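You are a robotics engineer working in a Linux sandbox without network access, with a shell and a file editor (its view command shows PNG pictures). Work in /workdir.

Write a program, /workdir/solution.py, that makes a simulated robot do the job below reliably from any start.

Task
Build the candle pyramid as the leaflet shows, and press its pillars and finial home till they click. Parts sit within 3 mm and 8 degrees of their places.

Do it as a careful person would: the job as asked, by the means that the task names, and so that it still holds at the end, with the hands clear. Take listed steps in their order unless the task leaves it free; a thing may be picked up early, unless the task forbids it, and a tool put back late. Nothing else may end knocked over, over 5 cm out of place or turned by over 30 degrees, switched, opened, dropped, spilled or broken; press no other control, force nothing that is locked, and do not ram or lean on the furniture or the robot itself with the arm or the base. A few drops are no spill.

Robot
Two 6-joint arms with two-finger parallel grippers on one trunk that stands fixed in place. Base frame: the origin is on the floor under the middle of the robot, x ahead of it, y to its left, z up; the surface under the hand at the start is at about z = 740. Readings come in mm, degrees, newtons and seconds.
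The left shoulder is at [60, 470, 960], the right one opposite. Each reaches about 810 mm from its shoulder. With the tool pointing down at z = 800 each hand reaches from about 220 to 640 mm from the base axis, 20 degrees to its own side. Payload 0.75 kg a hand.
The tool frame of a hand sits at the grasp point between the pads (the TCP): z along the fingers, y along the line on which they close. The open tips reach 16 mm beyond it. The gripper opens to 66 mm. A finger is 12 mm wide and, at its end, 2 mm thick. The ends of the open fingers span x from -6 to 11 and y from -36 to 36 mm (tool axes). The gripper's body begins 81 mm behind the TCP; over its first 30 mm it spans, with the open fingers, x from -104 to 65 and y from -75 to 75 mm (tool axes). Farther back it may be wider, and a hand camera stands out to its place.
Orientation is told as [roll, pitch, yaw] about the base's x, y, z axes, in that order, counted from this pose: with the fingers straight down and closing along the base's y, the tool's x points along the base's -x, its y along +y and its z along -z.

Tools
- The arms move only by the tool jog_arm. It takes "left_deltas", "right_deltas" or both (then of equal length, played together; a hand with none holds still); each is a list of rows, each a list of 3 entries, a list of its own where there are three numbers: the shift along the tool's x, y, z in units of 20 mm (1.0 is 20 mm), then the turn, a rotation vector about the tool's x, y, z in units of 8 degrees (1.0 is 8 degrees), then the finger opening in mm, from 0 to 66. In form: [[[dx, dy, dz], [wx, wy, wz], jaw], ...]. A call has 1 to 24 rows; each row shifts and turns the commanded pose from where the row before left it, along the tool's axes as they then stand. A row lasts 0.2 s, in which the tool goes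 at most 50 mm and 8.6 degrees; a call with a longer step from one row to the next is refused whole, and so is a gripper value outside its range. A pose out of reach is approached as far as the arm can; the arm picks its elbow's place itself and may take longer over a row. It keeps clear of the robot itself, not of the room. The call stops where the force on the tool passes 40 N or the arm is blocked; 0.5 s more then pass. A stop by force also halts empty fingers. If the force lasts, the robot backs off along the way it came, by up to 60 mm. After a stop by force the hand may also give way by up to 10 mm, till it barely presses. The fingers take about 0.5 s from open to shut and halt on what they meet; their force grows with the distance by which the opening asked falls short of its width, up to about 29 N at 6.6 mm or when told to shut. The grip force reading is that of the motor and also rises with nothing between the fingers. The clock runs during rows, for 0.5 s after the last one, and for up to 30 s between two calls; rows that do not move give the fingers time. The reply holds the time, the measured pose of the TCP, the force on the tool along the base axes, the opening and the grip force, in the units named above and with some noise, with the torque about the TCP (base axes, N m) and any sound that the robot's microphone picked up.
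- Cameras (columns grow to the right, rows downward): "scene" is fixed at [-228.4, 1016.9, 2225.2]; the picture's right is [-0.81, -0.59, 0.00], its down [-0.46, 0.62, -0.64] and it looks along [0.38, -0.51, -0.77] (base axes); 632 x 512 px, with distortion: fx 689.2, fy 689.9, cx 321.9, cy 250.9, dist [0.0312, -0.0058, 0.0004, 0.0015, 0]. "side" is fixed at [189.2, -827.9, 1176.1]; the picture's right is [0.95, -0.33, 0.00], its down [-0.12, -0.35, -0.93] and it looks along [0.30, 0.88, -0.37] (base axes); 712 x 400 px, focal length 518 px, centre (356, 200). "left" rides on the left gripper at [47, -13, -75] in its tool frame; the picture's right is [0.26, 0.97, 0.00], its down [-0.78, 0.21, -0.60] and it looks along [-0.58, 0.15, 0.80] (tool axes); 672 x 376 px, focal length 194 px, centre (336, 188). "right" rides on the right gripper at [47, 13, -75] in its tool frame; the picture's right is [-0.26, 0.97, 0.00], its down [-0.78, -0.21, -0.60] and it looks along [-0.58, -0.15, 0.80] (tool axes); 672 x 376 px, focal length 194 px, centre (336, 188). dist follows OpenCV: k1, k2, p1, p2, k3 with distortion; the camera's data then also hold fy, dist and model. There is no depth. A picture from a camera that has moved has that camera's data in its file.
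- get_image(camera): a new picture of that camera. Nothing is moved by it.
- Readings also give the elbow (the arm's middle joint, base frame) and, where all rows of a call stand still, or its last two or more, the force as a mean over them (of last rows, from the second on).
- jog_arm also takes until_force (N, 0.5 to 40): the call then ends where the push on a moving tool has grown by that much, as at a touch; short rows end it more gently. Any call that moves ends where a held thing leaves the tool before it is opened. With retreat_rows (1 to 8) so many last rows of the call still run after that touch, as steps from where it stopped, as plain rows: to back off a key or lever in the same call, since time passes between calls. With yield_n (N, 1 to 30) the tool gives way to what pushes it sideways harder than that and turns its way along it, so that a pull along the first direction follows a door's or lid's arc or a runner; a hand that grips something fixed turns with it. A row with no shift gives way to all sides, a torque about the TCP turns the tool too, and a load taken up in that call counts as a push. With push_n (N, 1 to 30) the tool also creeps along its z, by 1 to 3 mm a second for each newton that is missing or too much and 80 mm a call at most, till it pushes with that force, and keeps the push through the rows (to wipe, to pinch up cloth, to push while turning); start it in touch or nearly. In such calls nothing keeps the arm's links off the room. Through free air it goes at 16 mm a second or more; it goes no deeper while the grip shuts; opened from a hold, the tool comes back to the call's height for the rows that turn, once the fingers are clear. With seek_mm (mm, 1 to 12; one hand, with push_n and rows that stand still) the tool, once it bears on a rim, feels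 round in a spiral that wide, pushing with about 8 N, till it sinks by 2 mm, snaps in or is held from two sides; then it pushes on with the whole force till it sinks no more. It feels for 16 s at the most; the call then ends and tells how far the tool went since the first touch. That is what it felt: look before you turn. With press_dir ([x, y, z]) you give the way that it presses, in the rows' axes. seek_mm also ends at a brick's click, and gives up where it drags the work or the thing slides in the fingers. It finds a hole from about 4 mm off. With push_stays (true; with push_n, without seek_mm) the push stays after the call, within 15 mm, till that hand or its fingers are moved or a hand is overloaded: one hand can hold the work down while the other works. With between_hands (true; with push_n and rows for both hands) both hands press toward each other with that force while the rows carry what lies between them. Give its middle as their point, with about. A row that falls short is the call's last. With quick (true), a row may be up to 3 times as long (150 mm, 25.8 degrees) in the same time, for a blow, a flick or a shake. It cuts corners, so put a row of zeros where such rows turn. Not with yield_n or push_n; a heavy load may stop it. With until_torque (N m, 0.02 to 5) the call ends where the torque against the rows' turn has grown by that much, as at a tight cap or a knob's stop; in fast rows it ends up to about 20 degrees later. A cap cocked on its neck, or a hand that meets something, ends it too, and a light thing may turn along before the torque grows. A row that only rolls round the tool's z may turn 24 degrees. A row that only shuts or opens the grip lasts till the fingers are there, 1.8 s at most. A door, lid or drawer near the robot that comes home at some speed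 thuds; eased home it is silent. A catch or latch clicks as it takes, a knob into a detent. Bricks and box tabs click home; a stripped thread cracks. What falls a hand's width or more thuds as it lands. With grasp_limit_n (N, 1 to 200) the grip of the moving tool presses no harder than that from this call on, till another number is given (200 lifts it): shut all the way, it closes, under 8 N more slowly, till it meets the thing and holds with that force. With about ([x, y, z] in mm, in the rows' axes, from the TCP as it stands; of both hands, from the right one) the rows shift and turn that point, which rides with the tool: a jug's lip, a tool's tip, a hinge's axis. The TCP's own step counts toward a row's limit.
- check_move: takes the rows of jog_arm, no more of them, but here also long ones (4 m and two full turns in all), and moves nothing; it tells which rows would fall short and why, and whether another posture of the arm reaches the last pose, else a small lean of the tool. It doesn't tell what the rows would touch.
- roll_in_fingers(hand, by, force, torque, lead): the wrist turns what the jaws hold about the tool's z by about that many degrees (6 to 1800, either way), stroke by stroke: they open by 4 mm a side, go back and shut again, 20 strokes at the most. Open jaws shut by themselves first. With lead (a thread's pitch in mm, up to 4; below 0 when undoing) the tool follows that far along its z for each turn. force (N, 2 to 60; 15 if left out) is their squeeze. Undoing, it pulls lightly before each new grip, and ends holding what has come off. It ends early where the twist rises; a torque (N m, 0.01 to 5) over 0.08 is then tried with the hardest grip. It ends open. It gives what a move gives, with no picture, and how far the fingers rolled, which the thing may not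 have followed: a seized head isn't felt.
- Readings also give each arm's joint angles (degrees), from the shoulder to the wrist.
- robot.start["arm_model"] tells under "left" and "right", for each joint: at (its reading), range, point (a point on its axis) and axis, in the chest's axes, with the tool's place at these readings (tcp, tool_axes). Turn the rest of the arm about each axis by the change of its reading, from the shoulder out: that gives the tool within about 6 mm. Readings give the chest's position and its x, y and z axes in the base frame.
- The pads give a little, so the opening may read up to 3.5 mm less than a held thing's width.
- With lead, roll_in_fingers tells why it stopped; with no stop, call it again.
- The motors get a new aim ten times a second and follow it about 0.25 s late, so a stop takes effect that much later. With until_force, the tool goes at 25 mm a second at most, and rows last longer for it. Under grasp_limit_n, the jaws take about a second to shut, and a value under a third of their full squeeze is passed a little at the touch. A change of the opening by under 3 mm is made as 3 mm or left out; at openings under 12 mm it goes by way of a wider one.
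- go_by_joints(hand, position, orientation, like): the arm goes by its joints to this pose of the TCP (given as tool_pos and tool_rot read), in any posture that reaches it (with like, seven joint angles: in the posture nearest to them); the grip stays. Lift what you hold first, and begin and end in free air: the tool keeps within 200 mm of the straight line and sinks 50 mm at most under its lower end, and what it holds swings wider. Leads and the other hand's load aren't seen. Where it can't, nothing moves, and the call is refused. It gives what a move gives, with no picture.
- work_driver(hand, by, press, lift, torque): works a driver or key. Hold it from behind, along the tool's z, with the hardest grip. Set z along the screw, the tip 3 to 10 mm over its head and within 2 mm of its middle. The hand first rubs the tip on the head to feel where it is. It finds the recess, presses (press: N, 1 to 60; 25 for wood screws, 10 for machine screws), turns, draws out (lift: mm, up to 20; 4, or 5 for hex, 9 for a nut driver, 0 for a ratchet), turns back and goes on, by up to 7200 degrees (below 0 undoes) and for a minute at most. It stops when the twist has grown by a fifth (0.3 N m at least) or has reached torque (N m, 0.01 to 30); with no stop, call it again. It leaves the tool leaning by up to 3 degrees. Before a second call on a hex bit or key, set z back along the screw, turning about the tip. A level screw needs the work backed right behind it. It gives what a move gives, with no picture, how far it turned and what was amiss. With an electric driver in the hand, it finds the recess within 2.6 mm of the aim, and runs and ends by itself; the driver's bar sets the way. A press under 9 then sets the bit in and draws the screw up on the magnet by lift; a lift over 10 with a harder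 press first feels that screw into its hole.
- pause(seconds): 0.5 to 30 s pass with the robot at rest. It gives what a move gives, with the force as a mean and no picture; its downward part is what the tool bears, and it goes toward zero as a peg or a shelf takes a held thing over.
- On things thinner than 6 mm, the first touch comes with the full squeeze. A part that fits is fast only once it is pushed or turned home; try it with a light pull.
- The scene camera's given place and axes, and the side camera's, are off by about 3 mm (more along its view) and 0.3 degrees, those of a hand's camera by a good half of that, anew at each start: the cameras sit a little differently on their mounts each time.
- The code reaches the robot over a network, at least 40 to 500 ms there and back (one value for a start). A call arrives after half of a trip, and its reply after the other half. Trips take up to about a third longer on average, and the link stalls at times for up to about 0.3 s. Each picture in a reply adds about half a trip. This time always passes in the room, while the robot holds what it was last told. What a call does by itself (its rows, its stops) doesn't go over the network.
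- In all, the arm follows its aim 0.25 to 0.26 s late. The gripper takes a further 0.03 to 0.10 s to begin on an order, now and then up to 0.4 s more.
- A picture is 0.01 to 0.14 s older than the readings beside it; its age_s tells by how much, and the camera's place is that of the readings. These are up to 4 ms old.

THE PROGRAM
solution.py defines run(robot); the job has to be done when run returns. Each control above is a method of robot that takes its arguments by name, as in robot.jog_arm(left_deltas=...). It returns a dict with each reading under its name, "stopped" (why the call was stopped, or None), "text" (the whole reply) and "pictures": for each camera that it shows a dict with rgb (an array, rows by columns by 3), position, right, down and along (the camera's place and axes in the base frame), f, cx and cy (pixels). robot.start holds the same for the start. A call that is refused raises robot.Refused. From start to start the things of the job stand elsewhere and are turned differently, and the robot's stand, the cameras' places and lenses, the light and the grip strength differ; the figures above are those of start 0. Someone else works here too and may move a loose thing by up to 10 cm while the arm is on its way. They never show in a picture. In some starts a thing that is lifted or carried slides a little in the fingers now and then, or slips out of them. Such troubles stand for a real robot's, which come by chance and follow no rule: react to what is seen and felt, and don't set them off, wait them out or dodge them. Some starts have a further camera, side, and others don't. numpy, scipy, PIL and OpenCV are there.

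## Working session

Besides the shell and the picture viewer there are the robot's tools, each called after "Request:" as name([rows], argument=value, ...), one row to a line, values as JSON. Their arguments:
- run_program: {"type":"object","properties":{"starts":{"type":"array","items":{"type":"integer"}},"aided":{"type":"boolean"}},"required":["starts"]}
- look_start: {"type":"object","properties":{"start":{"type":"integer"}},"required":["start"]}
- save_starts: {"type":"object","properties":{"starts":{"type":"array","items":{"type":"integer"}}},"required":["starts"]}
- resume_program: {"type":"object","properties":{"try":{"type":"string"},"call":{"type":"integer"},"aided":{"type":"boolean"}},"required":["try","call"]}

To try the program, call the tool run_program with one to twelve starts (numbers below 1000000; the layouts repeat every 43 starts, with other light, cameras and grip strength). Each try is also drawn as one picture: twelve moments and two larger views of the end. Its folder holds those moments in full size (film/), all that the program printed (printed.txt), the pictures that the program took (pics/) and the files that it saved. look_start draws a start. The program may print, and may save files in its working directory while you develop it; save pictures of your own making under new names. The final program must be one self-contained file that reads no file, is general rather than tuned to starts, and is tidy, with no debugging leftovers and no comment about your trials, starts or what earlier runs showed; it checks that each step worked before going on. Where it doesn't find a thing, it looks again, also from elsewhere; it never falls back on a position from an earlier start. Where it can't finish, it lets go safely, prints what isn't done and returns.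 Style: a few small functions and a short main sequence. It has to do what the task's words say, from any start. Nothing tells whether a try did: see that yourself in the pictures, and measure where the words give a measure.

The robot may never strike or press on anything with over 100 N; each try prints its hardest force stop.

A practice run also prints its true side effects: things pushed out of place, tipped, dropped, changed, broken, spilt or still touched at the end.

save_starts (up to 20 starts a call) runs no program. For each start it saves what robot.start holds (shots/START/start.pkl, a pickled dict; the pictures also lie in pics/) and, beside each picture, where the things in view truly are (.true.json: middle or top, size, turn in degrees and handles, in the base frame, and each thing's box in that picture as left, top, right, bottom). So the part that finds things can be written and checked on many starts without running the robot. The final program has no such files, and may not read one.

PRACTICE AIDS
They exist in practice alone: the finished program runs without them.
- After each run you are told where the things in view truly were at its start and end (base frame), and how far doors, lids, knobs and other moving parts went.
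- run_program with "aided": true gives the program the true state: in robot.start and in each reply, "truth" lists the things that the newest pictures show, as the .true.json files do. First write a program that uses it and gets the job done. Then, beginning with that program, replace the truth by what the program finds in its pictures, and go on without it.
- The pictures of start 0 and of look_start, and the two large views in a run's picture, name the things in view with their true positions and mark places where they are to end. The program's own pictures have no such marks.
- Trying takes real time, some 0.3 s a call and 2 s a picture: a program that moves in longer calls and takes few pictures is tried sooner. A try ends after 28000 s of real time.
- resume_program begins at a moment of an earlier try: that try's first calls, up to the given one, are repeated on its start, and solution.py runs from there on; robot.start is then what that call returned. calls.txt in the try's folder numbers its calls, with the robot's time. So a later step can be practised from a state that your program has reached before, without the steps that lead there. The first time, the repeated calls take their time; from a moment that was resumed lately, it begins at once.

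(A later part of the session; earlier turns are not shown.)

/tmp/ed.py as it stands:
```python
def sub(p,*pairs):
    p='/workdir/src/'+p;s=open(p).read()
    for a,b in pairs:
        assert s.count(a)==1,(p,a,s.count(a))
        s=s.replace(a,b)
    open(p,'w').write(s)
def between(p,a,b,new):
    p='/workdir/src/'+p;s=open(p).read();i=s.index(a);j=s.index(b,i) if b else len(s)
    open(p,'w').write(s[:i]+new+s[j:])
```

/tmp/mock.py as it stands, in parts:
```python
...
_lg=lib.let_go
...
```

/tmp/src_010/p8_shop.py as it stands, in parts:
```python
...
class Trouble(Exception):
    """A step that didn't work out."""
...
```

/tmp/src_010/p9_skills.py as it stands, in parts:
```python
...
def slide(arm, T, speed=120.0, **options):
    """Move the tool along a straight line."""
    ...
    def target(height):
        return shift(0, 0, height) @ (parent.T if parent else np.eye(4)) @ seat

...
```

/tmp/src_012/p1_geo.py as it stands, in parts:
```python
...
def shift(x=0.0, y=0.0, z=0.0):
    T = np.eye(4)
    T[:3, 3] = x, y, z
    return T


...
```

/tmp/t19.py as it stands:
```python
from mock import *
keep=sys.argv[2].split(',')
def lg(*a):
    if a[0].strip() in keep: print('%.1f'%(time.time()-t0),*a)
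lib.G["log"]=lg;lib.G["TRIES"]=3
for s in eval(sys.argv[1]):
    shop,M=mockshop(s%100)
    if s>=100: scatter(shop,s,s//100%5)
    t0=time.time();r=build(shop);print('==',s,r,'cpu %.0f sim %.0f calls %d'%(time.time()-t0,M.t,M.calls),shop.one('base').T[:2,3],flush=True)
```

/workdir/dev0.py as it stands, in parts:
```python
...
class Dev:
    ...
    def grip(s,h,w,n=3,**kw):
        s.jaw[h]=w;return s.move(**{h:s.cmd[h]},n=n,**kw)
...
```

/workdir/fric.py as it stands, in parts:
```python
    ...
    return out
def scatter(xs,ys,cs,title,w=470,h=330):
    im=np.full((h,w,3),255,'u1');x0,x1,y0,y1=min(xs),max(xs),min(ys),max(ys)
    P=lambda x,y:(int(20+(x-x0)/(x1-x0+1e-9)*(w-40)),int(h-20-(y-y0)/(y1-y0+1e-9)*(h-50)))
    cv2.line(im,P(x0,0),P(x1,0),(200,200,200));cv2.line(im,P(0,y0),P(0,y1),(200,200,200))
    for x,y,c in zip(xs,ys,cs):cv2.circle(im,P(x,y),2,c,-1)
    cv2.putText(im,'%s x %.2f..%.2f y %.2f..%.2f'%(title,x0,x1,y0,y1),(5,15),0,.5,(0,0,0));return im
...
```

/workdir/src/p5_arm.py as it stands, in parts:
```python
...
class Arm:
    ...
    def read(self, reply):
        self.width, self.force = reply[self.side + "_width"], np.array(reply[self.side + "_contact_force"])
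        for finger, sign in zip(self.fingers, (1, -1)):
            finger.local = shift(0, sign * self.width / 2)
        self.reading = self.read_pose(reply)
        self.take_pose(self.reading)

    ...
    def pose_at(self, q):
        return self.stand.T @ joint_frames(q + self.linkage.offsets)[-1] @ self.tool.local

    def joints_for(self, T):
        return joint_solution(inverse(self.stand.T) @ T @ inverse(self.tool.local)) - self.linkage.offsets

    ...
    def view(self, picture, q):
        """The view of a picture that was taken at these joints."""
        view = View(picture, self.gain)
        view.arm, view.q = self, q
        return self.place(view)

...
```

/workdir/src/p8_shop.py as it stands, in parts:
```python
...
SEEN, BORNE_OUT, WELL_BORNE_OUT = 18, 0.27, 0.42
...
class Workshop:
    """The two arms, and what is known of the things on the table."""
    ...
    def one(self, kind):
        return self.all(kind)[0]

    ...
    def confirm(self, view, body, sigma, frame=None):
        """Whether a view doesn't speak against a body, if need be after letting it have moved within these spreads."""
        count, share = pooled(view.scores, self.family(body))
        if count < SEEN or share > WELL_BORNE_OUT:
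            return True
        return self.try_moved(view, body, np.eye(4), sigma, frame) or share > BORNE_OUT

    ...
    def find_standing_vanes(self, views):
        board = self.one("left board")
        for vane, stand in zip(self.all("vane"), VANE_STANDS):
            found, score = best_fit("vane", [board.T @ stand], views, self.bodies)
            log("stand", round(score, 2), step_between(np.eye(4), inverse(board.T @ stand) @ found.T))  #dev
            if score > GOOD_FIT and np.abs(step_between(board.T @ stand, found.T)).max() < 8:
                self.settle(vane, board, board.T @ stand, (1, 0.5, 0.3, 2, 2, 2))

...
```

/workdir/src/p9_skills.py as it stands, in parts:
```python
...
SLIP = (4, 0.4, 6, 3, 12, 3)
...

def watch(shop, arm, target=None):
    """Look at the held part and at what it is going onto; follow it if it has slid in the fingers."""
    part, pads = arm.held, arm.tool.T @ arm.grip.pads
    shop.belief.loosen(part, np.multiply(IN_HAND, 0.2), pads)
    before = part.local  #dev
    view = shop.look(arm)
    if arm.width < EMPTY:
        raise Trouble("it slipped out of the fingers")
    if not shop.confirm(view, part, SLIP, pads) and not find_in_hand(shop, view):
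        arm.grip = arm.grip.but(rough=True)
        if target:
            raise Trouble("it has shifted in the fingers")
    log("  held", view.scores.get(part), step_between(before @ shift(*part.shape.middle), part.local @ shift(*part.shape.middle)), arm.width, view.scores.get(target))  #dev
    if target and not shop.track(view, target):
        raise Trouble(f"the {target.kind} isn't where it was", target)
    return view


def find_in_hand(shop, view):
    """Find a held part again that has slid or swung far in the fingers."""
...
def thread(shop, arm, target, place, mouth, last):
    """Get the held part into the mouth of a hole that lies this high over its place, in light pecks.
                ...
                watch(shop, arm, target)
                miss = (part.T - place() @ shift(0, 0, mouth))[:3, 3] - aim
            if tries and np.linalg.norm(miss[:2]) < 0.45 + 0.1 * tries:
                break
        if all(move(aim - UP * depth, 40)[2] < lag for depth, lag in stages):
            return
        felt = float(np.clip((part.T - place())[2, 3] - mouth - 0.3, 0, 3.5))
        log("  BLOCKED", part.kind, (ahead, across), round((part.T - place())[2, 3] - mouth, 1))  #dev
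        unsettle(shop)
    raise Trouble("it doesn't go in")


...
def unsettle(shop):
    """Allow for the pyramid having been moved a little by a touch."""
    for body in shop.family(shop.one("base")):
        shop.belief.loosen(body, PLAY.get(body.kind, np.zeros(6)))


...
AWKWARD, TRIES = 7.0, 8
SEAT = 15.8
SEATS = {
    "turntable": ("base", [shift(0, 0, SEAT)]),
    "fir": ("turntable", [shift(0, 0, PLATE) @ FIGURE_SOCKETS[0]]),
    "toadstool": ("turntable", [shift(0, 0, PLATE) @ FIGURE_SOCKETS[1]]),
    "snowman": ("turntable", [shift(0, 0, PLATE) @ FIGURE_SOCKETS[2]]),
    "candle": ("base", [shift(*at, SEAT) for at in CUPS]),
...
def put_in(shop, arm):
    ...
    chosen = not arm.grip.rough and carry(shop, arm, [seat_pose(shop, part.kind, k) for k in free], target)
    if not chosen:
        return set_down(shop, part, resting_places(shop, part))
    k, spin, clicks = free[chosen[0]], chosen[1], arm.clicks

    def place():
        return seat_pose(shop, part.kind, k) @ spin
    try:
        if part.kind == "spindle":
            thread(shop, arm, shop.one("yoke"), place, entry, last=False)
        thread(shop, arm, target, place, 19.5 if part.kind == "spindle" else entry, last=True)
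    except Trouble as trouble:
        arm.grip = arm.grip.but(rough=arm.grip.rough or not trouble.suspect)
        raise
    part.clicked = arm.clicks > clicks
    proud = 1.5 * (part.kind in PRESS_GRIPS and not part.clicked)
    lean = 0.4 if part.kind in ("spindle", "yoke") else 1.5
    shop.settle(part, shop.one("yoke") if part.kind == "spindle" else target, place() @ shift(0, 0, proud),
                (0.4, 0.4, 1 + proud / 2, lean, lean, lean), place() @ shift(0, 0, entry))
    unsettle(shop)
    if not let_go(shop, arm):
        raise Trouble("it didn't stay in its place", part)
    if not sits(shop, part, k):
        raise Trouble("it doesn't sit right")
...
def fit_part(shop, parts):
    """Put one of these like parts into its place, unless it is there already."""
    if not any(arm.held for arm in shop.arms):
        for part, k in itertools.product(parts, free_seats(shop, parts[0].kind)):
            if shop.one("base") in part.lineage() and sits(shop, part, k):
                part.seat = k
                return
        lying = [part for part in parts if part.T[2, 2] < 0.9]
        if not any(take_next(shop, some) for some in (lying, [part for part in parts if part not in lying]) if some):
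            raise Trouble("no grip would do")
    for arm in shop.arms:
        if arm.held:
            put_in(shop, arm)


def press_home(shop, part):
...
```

```bash
cd /tmp && export OMP_NUM_THREADS=1 OPENBLAS_NUM_THREADS=1; cat > e5.py <<'E'
from ed import *
sub('p8_shop.py',('(1, 0.5, 0.3, 2, 2, 2))','(1, 0.5, 1.2, 2, 2, 2))'))
sub('p9_skills.py',('''    try:
        if part.kind == "spindle":
            thread(shop, arm, shop.one("yoke"), place, entry, last=False)
        thread(shop, arm, target, place, 19.5 if part.kind == "spindle" else entry, last=True)
    except Trouble as trouble:
        arm.grip = arm.grip.but(rough=arm.grip.rough or not trouble.suspect)
        raise
''','''    if part.kind == "spindle":
        thread(shop, arm, shop.one("yoke"), place, entry, last=False)
    thread(shop, arm, target, place, 19.5 if part.kind == "spindle" else entry, last=True)
'''),
('''        unsettle(shop)
    raise Trouble("it doesn't go in")
''','''        unsettle(shop)
    give_up_hold(arm, "it doesn't go in")
'''),
('''def watch(''','''def give_up_hold(arm, reason):
    """Stop the step; the held part has to be laid down and gripped anew."""
    arm.grip = arm.grip.but(rough=True)
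    raise Trouble(reason)


def watch('''),
('''    if not shop.confirm(view, part, SLIP, pads) and not find_in_hand(shop, view):
        arm.grip = arm.grip.but(rough=True)
        if target:
            raise Trouble("it has shifted in the fingers")
''','''    if not shop.confirm(view, part, SLIP, pads) and not find_in_hand(shop, view) and target:
        give_up_hold(arm, "it has shifted in the fingers")
    if target and target.kind == "hub" and view.scores[target][0] < 2 * SEEN:
        give_up_hold(arm, "it hides the hub")
'''),
('''            if arm.held:
                arm.slide(shift(0, 0, 25) @ arm.tool.T, 80, free=False)
''','''            if arm.held:
                threaded = arm.held.kind == "spindle" and np.linalg.norm((arm.held.T - shop.one("base").T)[:2, 3]) < 20
                arm.slide(shift(0, 0, max(25, threaded * (YOKE_TOP + 12 - arm.held.T[2, 3]))) @ arm.tool.T, 80, free=False)
'''),
('SEAT = 15.8\n','SEAT = 15.8\nYOKE_TOP = TABLE_Z + SEAT + 124\n'),
('view.scores[target][0] < 2','view.scores.get(target, (0,))[0] < 2'))
s=open('/tmp/mock.py').read()
s=s.replace("        if a.held and a.held.kind in SEATS and s.down: q=a.joints_for(shift(0,0,4)@a.pose_at(q))\n","").replace("    down=False\n","    Refused=KeyboardInterrupt\n")
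s=s.replace("class V: scores={}","class SC(dict):\n    def get(s,k,d=None): return (100,.6)\nclass V: scores=SC()")
i=s.index('_lower=lib.lower');j=s.index('def scatter')
s=s[:i]+'''_lg=lib.let_go
def lg2(shop,arm):
    part=arm.held;r=_lg(shop,arm)
    if part.parent is None and part.kind!='base': part.local=shift(0,0,3)@part.local
    return r
lib.G['let_go']=lg2
Workshop.turn_round=lambda *a:False
'''+s[j:]
open('/tmp/mock.py','w').write(s)
E
python3 e5.py; sed -i 's/lib.G\["TRIES"\]=3/lib.G["TRIES"]=4/' t19.py; (timeout 570 python3 t19.py "range(1,22)" TROUBLE,rotor,handier > o1 2>&1 & timeout 570 python3 t19.py "range(22,43)" TROUBLE,rotor,handier >o2 2>&1; wait); cat o1 o2 | cut -c1-100
```

```text
Traceback (most recent call last):
  File "/tmp/t19.py", line 9, in <module>
    t0=time.time();r=build(shop);print('==',s,r,'cpu %.0f sim %.0f calls %d'%(time.time()-t0,M.t,M.c
                     ~~~~~^^^^^^
  File "/workdir/src/p9_skills.py", line 448, in build
    action(shop, subject)
    ~~~~~~^^^^^^^^^^^^^^^
  File "/workdir/src/p9_skills.py", line 350, in fit_part
    if not any(take_next(shop, some) for some in (lying, [part for part in parts if part not in lyin
           ~~~^^^^^^^^^^^^^^^^^^^^^^^^^^^^^^^^^^^^^^^^^^^^^^^^^^^^^^^^^^^^^^^^^^^^^^^^^^^^^^^^^^^^^^
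  File "/workdir/src/p9_skills.py", line 350, in <genexpr>
    if not any(take_next(shop, some) for some in (lying, [part for part in parts if part not in lyin
               ~~~~~~~~~^^^^^^^^^^^^
  File "/workdir/src/p9_skills.py", line 311, in take_next
    pick(shop, plan, part)
    ~~~~^^^^^^^^^^^^^^^^^^
  File "/workdir/src/p9_skills.py", line 41, in pick
    close_in(shop, plan, part)
    ~~~~~~~~^^^^^^^^^^^^^^^^^^
  File "/workdir/src/p9_skills.py", line 21, in close_in
    if not shop.track(view, part):
           ~~~~~~~~~~^^^^^^^^^^^^
  File "/workdir/src/p8_shop.py", line 165, in track
    self.follow_spin(view, link)
    ~~~~~~~~~~~~~~~~^^^^^^^^^^^^
  File "/workdir/src/p8_shop.py", line 147, in follow_spin
    family, bodies = self.family(body), self.bodies + view.arm.fingers
                                                      ^^^^^^^^
AttributeError: 'V' object has no attribute 'arm'
Traceback (most recent call last):
  File "/tmp/t19.py", line 9, in <module>
    t0=time.time();r=build(shop);print('==',s,r,'cpu %.0f sim %.0f calls %d'%(time.time()-t0,M.t,M.c
                     ~~~~~^^^^^^
  File "/workdir/src/p9_skills.py", line 448, in build
    action(shop, subject)
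    ~~~~~~^^^^^^^^^^^^^^^
  File "/workdir/src/p9_skills.py", line 350, in fit_part
    if not any(take_next(shop, some) for some in (lying, [part for part in parts if part not in lyin
           ~~~^^^^^^^^^^^^^^^^^^^^^^^^^^^^^^^^^^^^^^^^^^^^^^^^^^^^^^^^^^^^^^^^^^^^^^^^^^^^^^^^^^^^^^
  File "/workdir/src/p9_skills.py", line 350, in <genexpr>
    if not any(take_next(shop, some) for some in (lying, [part for part in parts if part not in lyin
               ~~~~~~~~~^^^^^^^^^^^^
  File "/workdir/src/p9_skills.py", line 311, in take_next
    pick(shop, plan, part)
    ~~~~^^^^^^^^^^^^^^^^^^
  File "/workdir/src/p9_skills.py", line 41, in pick
    close_in(shop, plan, part)
    ~~~~~~~~^^^^^^^^^^^^^^^^^^
  File "/workdir/src/p9_skills.py", line 21, in close_in
    if not shop.track(view, part):
           ~~~~~~~~~~^^^^^^^^^^^^
  File "/workdir/src/p8_shop.py", line 165, in track
    self.follow_spin(view, link)
    ~~~~~~~~~~~~~~~~^^^^^^^^^^^^
  File "/workdir/src/p8_shop.py", line 147, in follow_spin
    family, bodies = self.family(body), self.bodies + view.arm.fingers
                                                      ^^^^^^^^
AttributeError: 'V' object has no attribute 'arm'
```

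```bash
cd /workdir && wc -l src/* lib.py devsol.py rec.py && cat lib.py && cat devsol.py
```

```text
    65 src/p1_geo.py
   117 src/p2_shapes.py
    54 src/p3_parts.txt
    99 src/p3z_nodes.py
   193 src/p4_view.py
   228 src/p5_arm.py
   279 src/p6_fit.py
   264 src/p7_plan.py
   305 src/p8_shop.py
   507 src/p9_skills.py
    41 lib.py
    18 devsol.py
    24 rec.py
  2194 total
import re,copy,collections,contextlib,math,numpy as np,cv2,json,os,itertools,functools,glob
from scipy.spatial.transform import Rotation
from scipy.spatial import cKDTree
cv2.setNumThreads(1)
G=globals()
def src(n): return open(os.environ.get('SRC','/workdir/src')+'/'+n).read()
def _ex(n): exec(compile(src(n).replace('~','') if n.endswith('txt') else src(n),'/workdir/src/'+n,'exec'),G)
for n in ('p1_geo.py','p2_shapes.py','p3_parts.txt'): _ex(n)
SOLIDS['other finger']=mirrored(SOLIDS['finger'])
SHAPES={k:Shape(v) for k,v in SOLIDS.items()}
PIXEL_OFFSET=0.5
RGB=np.array([(150,172,150),(85,45,25),(205,175,105),(205,195,150),(200,195,188),(160,30,25),(25,80,35),(170,120,30),(45,30,15),(22,22,20)],float)
LIGHTNESS=np.log(RGB.mean(1))
COLOURS=json.load(open('/workdir/colours.json'))
for n in sorted(os.listdir(os.environ.get('SRC','/workdir/src'))):
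    if n>'p3z' and n.endswith('.py'): _ex(n)
COLOUR_FIT=colour_table()
DEV=dict(R=None,quiet=False)
def log(*a):
    R=DEV['R']
    if R: R.pr(*a)
    elif not DEV['quiet']: print(*a)
def dev_look(shop,arm,view,doubted):
    R=DEV['R']
    if R:
        R.note(what='look',side=arm.side,T=view.T.copy(),gain=arm.gain,bodies=[(b.kind,b.T.copy(),view.scores.get(b),b is arm.held) for b in shop.bodies+arm.fingers],q=arm.q.copy(),tool=arm.tool.T.copy())
        d=[(b.kind,int(view.scores[b][0]),round(float(view.scores[b][1]),2)) for b in doubted if 'finger' not in b.kind]
        if d: R.pr('   doubted',*d)
np.set_printoptions(precision=2,suppress=True,linewidth=200,legacy='1.25')
import pickle
def dev_follow(arm,error,heading,free):
    R=DEV['R']
    if R:
        R.note(what='go',side=arm.side,error=error,q=arm.q.copy(),aim=arm.aim.copy(),heading=heading,trim=arm.trim.copy(),free=free,held=arm.held and arm.held.kind)
        if free and (arm.astray or abs(error).max()>1.5): R.pr('  astray',error)
def dev_step(shop,name):
    R=DEV['R'];log('STEP',name)
    if R:
        for a in shop.arms:a.robot=None
        pickle.dump(shop,open(f'ck{R.n}.pkl','wb'))
        for a in shop.arms:a.robot=R
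import sys; sys.path.insert(0,'/workdir')
import lib
from lib import *
from rec import Rec
import traceback
_press=lib.press_home
def press(shop,part):
    part.presses=getattr(part,'presses',0)+1
    try: _press(shop,part)
    finally:
        if part.presses>=2: part.clicked=True
lib.G['press_home']=press
def run(robot):
    R=DEV['R']=Rec(robot);start=int(os.getcwd().split('start')[-1])
    DEV['skip']=['fir','toadstool','snowman','candle']
    try: lib.run(R)
    except Exception: R.pr(traceback.format_exc())
    print('ok',R.t)
```

```bash
cd /workdir && cat src/p1_geo* src/p2_shapes* src/p3_parts.txt src/p3z_nodes*
```

```text
# ---------------------------------------------------------------- geometry

UP = np.array([0.0, 0.0, 1.0])
TABLE_Z = 740.0
BOARD_Z = 748.0


def unit(v):
    return v / np.maximum(np.linalg.norm(v, axis=-1, keepdims=True), 1e-9)


def shift(x=0.0, y=0.0, z=0.0):
    T = np.eye(4)
    T[:3, 3] = x, y, z
    return T


def turn(axis, degrees):
    """Rotation about the x, y or z axis as a 4 x 4 pose."""
    i, j = {"x": (1, 2), "y": (2, 0), "z": (0, 1)}[axis]
    T = np.eye(4)
    T[i, i] = T[j, j] = math.cos(math.radians(degrees))
    T[j, i] = math.sin(math.radians(degrees))
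    T[i, j] = -T[j, i]
    return T


def pose(position, rotation):
    T = np.eye(4)
    T[:3, :3], T[:3, 3] = rotation, position
    return T


def inverse(T):
    return pose(-T[:3, :3].T @ T[:3, 3], T[:3, :3].T)


def apply(T, points):
    return np.asarray(points, float) @ T[:3, :3].T + T[:3, 3]


def nudged(T, step):
    """T shifted by step[:3] (mm) and turned about its origin by step[3:] (degrees), in outer axes."""
    return pose(T[:3, 3] + step[:3], cv2.Rodrigues(np.radians(step[3:]))[0] @ T[:3, :3])


def step_between(A, B):
    """The step that nudges A into B."""
    spin = Rotation.from_matrix(B[:3, :3] @ A[:3, :3].T).as_rotvec(degrees=True)
    return np.r_[B[:3, 3] - A[:3, 3], spin]


def angle_between(a, b):
    return math.degrees(math.acos(np.clip(unit(a) @ unit(b), -1, 1)))


def bearing(v):
    return math.degrees(math.atan2(v[1], v[0]))


def tool_pose(x, y, z, heading, tilt):
    """A tool pose whose fingers lean from straight down toward a heading."""
    return shift(x, y, z) @ turn("z", heading) @ turn("y", 180 - tilt)


# ---------------------------------------------------------------- shapes

TABLE, BOARD, WOOD, BLADE, WHITE, RED, GREEN, BRASS, HOLE, BLACK = range(10)


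def turned(colour, *profile, at=(0, 0)):
    """A convex solid of revolution from (z, radius) pairs."""
    n = 8 * int(np.clip(round(max(r for _, r in profile) ** 0.5 * 0.8), 2, 8))
    a = np.arange(n) * 2 * np.pi / n
    grow = 2 / (1 + math.cos(np.pi / n))
    rings = [np.c_[at[0] + grow * r * np.cos(a), at[1] + grow * r * np.sin(a), 0 * a + z] for z, r in profile]
    return [(colour, np.array(rings))]


def rod(colour, z0, z1, radius, at=(0, 0)):
    return turned(colour, (z0, radius), (z1, radius), at=at)


def socket(colour, z0, z1, radius, bore, at=(0, 0)):
    return rod(colour, z0, z1, radius, at) + rod(HOLE, z1, z1 + 0.05, bore, at)


def stack(colour, *levels):
    """A convex solid from rectangles (z, x0, x1, y0, y1)."""
    rings = [[(x0, y0, z), (x1, y0, z), (x1, y1, z), (x0, y1, z)] for z, x0, x1, y0, y1 in levels]
    return [(colour, np.array(rings, float))]


def block(colour, x0, x1, y0, y1, z0, z1):
    return stack(colour, (z0, x0, x1, y0, y1), (z1, x0, x1, y0, y1))


def leaf(colour, thickness, *outline):
    """A flat convex solid that is symmetric about x, from (x, half width) pairs."""
    ring = [(x, -w) for x, w in outline] + [(x, w) for x, w in outline[::-1]]
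    return [(colour, np.array([[(x, y, z) for x, y in ring] for z in (-thickness / 2, thickness / 2)]))]


def copies(solids, poses):
    return [(colour, apply(T, rings)) for T in poses for colour, rings in solids]


def mirrored(solids):
    return [(colour, rings[:, ::-1] * [1, -1, 1]) for colour, rings in solids]


class Shape:
    """Convex solids with the face planes and edges that are needed to draw them."""

    def __init__(self, solids):
        self.solids = solids
        self.colours = np.array([colour for colour, _ in solids])
        self.planes, edges = [], []
        for _, rings in solids:
            after = np.roll(rings, -1, 1)
            side = unit(np.cross(after[:-1] - rings[:-1] + after[1:] - rings[1:], rings[1:] - rings[:-1]))
            cap = np.ones_like(rings[:1]) * unit(np.cross(rings[0], after[0]).sum(0))
            faces = np.concatenate([-cap, side, cap])
            normals = np.vstack([-cap[0, 0], cap[0, 0], *side])
            anchors = np.vstack([rings[0, 0], rings[-1, 0], *rings[:-1]])
            self.planes.append((normals, (normals * anchors).sum(1)))
            edges.append(np.stack([rings, after, faces[:-1], faces[1:]], 2).reshape(-1, 4, 3))
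            edges.append(np.stack([rings[:-1], rings[1:], side, np.roll(side, 1, 1)], 2).reshape(-1, 4, 3))
        self.edges = np.concatenate(edges)
        self.sharp = (self.edges[:, 2] * self.edges[:, 3]).sum(1) < 0.75
        low = np.array([rings.min((0, 1)) for _, rings in solids])
        high = np.array([rings.max((0, 1)) for _, rings in solids])
        self.corners = np.stack([np.where(pick, high, low) for pick in np.ndindex(2, 2, 2)], 1)
        self.middle = (low.min(0) + high.max(0)) / 2
        self.vertices = np.vstack([rings.reshape(-1, 3) for _, rings in solids])
        self.radius = np.linalg.norm(self.vertices - self.middle, axis=1).max()
        self.low, self.high = low, high

    def gaps(self, points, limit=15.0):
        """About how far each point lies outside the shape, up to a limit; below zero inside."""
        def within(xyz, low, high):
            inner = (xyz > (low - limit)[:, None]) & (xyz < (high + limit)[:, None])
            return np.flatnonzero(inner[0] & inner[1] & inner[2])
        gap = np.full(len(points), float(limit))
        near = within(points.T, self.low.min(0), self.high.max(0))
        xyz = np.ascontiguousarray(points.T[:, near])
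        for low, high, (normals, offsets) in zip(self.low, self.high, self.planes if len(near) else []):
            index = within(xyz, low, high)
            gap[near[index]] = np.minimum(gap[near[index]], (normals @ xyz[:, index] - offsets[:, None]).max(0))
        return gap

    @functools.cache
    def skin(self, spacing):
        """Points on the surface about this far apart, and their colours."""
        points, colours = [], []
        for colour, rings in self.solids:
            rings = np.concatenate([rings[:1].mean(1, keepdims=True) + 0 * rings[:1], rings,
                                    rings[-1:].mean(1, keepdims=True) + 0 * rings[:1]])
            for a, b in zip(rings, rings[1:]):
                up = np.linspace(0, 1, 2 + int(2 * np.linalg.norm(b - a, axis=1).max() / spacing))[:, None, None]
                ring = a + up * (b - a)
                side = np.roll(ring, -1, 1) - ring
                along = np.linspace(0, 1, 2 + int(2 * np.linalg.norm(side, axis=2).max() / spacing))[:-1]
                points.append((ring + along[:, None, None, None] * side).reshape(-1, 3))
                colours.append(np.full(len(points[-1]), colour))
        points, colours = np.vstack(points), np.concatenate(colours)
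        index = np.unique(np.round(points / spacing) @ [1, 1e3, 1e6], return_index=True)[1]
        index = index[self.gaps(points[index], 1) > -0.2]
        return points[index], colours[index]

    def cast(self, origin, rays, k):
        """Distance along each ray to solid k (inf for a miss) and the normal there."""
        normals, offsets = self.planes[k]
        slope = rays @ normals.T + 1e-12
        t = (offsets - normals @ origin) / slope
        entries = np.where(slope < 0, t, -np.inf)
        face = entries.argmax(1)
        enter = entries[np.arange(len(rays)), face]
        hit = (enter < np.where(slope > 0, t, np.inf).min(1)) & (enter > 0)
        return np.where(hit, enter, np.inf), normals[face]


CUPS = [(x * 50, y * 60) for x in (1, -1) for y in (1, -1)]
PILLAR_SOCKETS = [(x * 66, 0) for x in (1, -1)]
FIGURE_SOCKETS = [turn("z", 60 + 120 * k) @ shift(31) for k in range(3)]
SLOTS = [turn("z", 60 * k) @ shift(17.6~) for k in range(6)]
CANDLE_STANDS = [(0, y) for y in (93, 31, -31, -93)]
PILLAR_STANDS = [(79.8~, 92.9~), (80~, -2.3~)]
SPINDLE_STAND = (79.9~, -96.9~)
FIGURE_STANDS = [(-65~, -41.9~), (-155.1~, -41.8~), (-110.1~, -101.9~)]
VANE_STANDS = [shift(-180.3~ + 48 * k, 147.8~, 17.2~) @ turn("z", -90) for k in range(6)]
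FINIAL_STAND = (-30.1~, -60.8~)
DISC = 16.8~
PLATE = 22.1~

SOLIDS = {
    "base": rod(HOLE, 0, 11.3, 97.3) + turned(WOOD, (11.3, 97.7), (DISC, 92.8))
    + socket(BRASS, DISC, 29.7~, 10.7~, 4.2~)
    + copies(socket(WOOD, DISC, 29.6~, 10.7~, 4~), [shift(*at) for at in PILLAR_SOCKETS])
    + copies(rod(BRASS, DISC, DISC + 1, 15.5~) + socket(BRASS, DISC, 30.6~, 9.4~, 7.2~), [shift(*at) for at in CUPS]),
    "turntable": rod(BRASS, 0, 18, 3) + rod(WHITE, 18, PLATE, 44) + socket(WOOD, PLATE, 41.6~, 7.6~, 2.9~)
    + copies(socket(WOOD, PLATE, 30.9~, 7.7~, 3.9~), FIGURE_SOCKETS),
    "fir": rod(WOOD, 0, 9, 3.5) + rod(WOOD, 9, 18, 5.5) + turned(GREEN, (18.3~, 12~), (32, 5.9~))
    + turned(GREEN, (31.9~, 10~), (44, 3.9~)) + turned(GREEN, (44.2~, 7.5~), (57, 0.5)),
    "toadstool": rod(WOOD, 0, 9, 3.5) + rod(WHITE, 8.7~, 31, 8~)
    + turned(RED, (30.2~, 12.4~), (34, 12.5~), (40, 10.3~), (43, 7.7~), (45, 2)),
    "snowman": rod(WOOD, 0, 9, 3.5) + turned(WHITE, (9.1~, 7.3~), (13, 10.8~), (19, 11.2~), (25, 11.1~), (30, 6))
    + turned(WHITE, (29, 5.5), (32, 7.4~), (37, 8.3~), (42.5, 7.5~)) + rod(BLACK, 42, 44.1~, 8.7~) + rod(BLACK, 43, 52.1~, 5.4~),
    "candle": turned(RED, (0, 6.9), (62.8~, 6.9), (69.6~, 1.5)),
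    "pillar": rod(WOOD, 0, 14, 4) + rod(WOOD, 13, 25~, 8) + rod(RED, 17, 20.5, 8.2)
    + turned(WOOD, (24, 6.1~), (45, 7.5~), (82, 5.8~))
    + turned(WOOD, (82, 5.7), (91.6~, 7.5~), (113.9~, 8~)) + rod(RED, 106.3~, 109.8~, 8.2)
    + rod(WOOD, 113, 125.4~, 3.9~),
    "spindle": rod(BRASS, 0, 110, 2.6~) + rod(RED, 108~, 120, 7.2~) + rod(RED, 120.1~, 121.7~, 13.8~)
    + turned(BRASS, (121, 3.7), (135, 3.7), (137, 2)),
    "yoke": block(RED, -60, 60, -8~, 8~, 0.9~, 9.8~)
    + copies(socket(WOOD, 0, 10, 11.9~, 4.2~), [shift(*at) for at in PILLAR_SOCKETS]) + socket(WOOD, 0, 10, 12.1~, 3.1~),
    "hub": rod(WOOD, 0, 18.9~, 27.1~) + rod(WOOD, 19, 28, 2.8~) + copies(block(HOLE, -5.2~, 4.8~, -2.4~, 2.4~, 19, 19.8), SLOTS),
    "vane": stack(WOOD, (-14.2, -3, 4.8, -1.3, 1.3), (-13, -3.9, 5.7, -2.2, 2.2), (0, -3.9, 5.7, -2.2, 2.2)) + block(WOOD, -3.8~, 25~, -2.6~, 2.5~, 0, 18.3~)
    + copies(leaf(BLADE, 1.5, (21.7~, 6.3~), (80.2~, 20.5~), (84.7~, 18.1~), (91~, 4.5~)), [shift(0, 0, 10~) @ turn("x", 39.3~)]),
    "finial": rod(HOLE, -0.05, 0, 3.4) + rod(RED, 0, 9~, 7.3~) + rod(RED, 8, 30, 5.1~) + turned(RED, (27, 5.1), (29.5~, 7.4~), (35.5~, 7.4~), (45.5~, 0.7)),
    "right board": block(BOARD, -182.5~, 111.3~, -131.1~, 127.1~, -8, 0)
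    + copies(socket(BOARD, 0, 11.3~, 12.1~, 8.1~), [shift(*at) for at in CANDLE_STANDS])
    + copies(socket(BOARD, 0, 12.9~, 8.9~, 4.5), [shift(*at) for at in PILLAR_STANDS])
    + copies(socket(BOARD, 0, 7.2~, 9.1~, 4.6~), [shift(*at) for at in FIGURE_STANDS])
    + rod(BOARD, 0, 23~, 8.1~, SPINDLE_STAND) + socket(BOARD, 0, 15~, 9.3~, 4.5, (-125.7~, 69.5~)),
    "left board": block(BOARD, -207.9~, 86.7~, -90.2~, 168.5~, -8, 0) + socket(BOARD, 0, 9.4~, 12.5~, 8.1~, FINIAL_STAND)
    + copies(block(BOARD, -8.4~, 9.6~, -6.9~, 6.6~, -16.5, -2.1~), VANE_STANDS),
    "leaflet": copies(block(WHITE, 0, 2, -210~, 210~, 0, 297~), [turn("y", 29~)]),
    "palm": block(BLACK, -32, 32, -79, 79, -115, -77) + block(BLACK, 20, 69, -40, 40, -115, -68)
    + stack(BLACK, (-138, -80, -66, -29, 29), (-118, -116, -30, -29, 29), (-92, -105, -96, -29, 29))
    + block(BLACK, -70, 0, -29, 29, -140, -105) + block(BLACK, -42, 42, -48, 48, -245, -111),
    "finger": stack(BLACK, (-37, -19.4~, 19.2~, 4.7~, 27~), (-10, -9.4~, 14.5~, 2~, 15.5~), (15.6~, -0.3~, 9.2~, -0.6~, 1.3~))
    + stack(BLACK, (-75, -23, 24, 8, 24), (-56, -25, 21, 6.3, 24), (-37, -19.6, 19, 5, 24))
    + copies(rod(BLACK, 4, 24.8~, 9~), [shift(19.1~, 0, -48.6~) @ turn("x", -90)]),
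}
# ---------------------------------------------------------------- estimated poses

class Node:
    """A pose that is kept relative to a parent node (None: the base frame)."""

    def __init__(self, local, parent=None):
        self.local, self.parent, self.slot = local, parent, None

    @property
    def T(self):
        return self.parent.T @ self.local if self.parent else self.local

    def lineage(self):
        return [self] + (self.parent.lineage() if self.parent else [])

    def spread(self):
        """The step in base axes that each of the node's six unknowns causes."""
        return np.kron(np.eye(2), self.T[:3, :3])

    def correct(self, step):
        self.local = self.local @ nudged(np.eye(4), step)


class Body(Node):
    """A thing with a shape."""

    def __init__(self, kind, local, parent=None):
        super().__init__(local, parent)
        self.kind, self.shape = kind, SHAPES[kind]
        self.seat, self.clicked = None, False

    @property
    def middle(self):
        return apply(self.T, self.shape.middle)


def lever(offset):
    """Turns a step about one point into the same step about a point at this offset."""
    M = np.eye(6)
    M[:3, 3:] = np.radians(np.cross(offset, np.eye(3)))
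    return M


class Belief:
    """The joint uncertainty of all estimated poses: the covariance of a Kalman filter."""

    def __init__(self):
        self.nodes, self.P = [], np.zeros((0, 0))

    def reset(self, node, sigma, frame=None):
        """Forget what is known of a node's pose on its parent, but for these spreads."""
        if node not in self.nodes:
            node.slot = slice(len(self.P), len(self.P) + 6)
            self.nodes.append(node)
            self.P = np.pad(self.P, (0, 6))
        self.P[node.slot] = self.P[:, node.slot] = 0
        self.loosen(node, sigma, frame)
        return node

    def loosen(self, node, sigma, frame=None):
        """Add uncertainty (mm and degrees) along and about the axes of a frame, by default the node's own."""
        A = np.eye(6)
        if frame is not None:
            relative = inverse(node.T) @ frame
            A = lever(-relative[:3, 3]) @ np.kron(np.eye(2), relative[:3, :3])
        self.P[node.slot, node.slot] += A * np.square(sigma) @ A.T

    def attach(self, body, parent, T, sigma, frame=None):
        body.parent, body.local = parent, inverse(parent.T) @ T if parent else T
        return self.reset(body, sigma, frame)

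    def fade(self, node, kept, sigma):
        """Let a node's pose drift back toward its parent's, keeping this share of the difference."""
        node.local = nudged(np.eye(4), kept * step_between(np.eye(4), node.local))
        self.P[node.slot] *= kept
        self.P[:, node.slot] *= kept
        self.loosen(node, np.multiply(sigma, math.sqrt(1 - kept ** 2)))

    def sensitivity(self, node, point):
        """The node's step about a point per unit of each unknown."""
        G = np.zeros((6, len(self.P)))
        for link in node.lineage():
            if link.slot:
                G[:, link.slot] = lever(point - link.T[:3, 3]) @ link.spread()
        return G

    def correct(self, step):
        for node in self.nodes:
            node.correct(step[node.slot])

    def save(self):
        return self.P.copy(), [vars(node).copy() for node in self.nodes]

    def restore(self, saved):
        self.P = saved[0].copy()
        for node, fields in zip(self.nodes, saved[1]):
            vars(node).update(fields)
```

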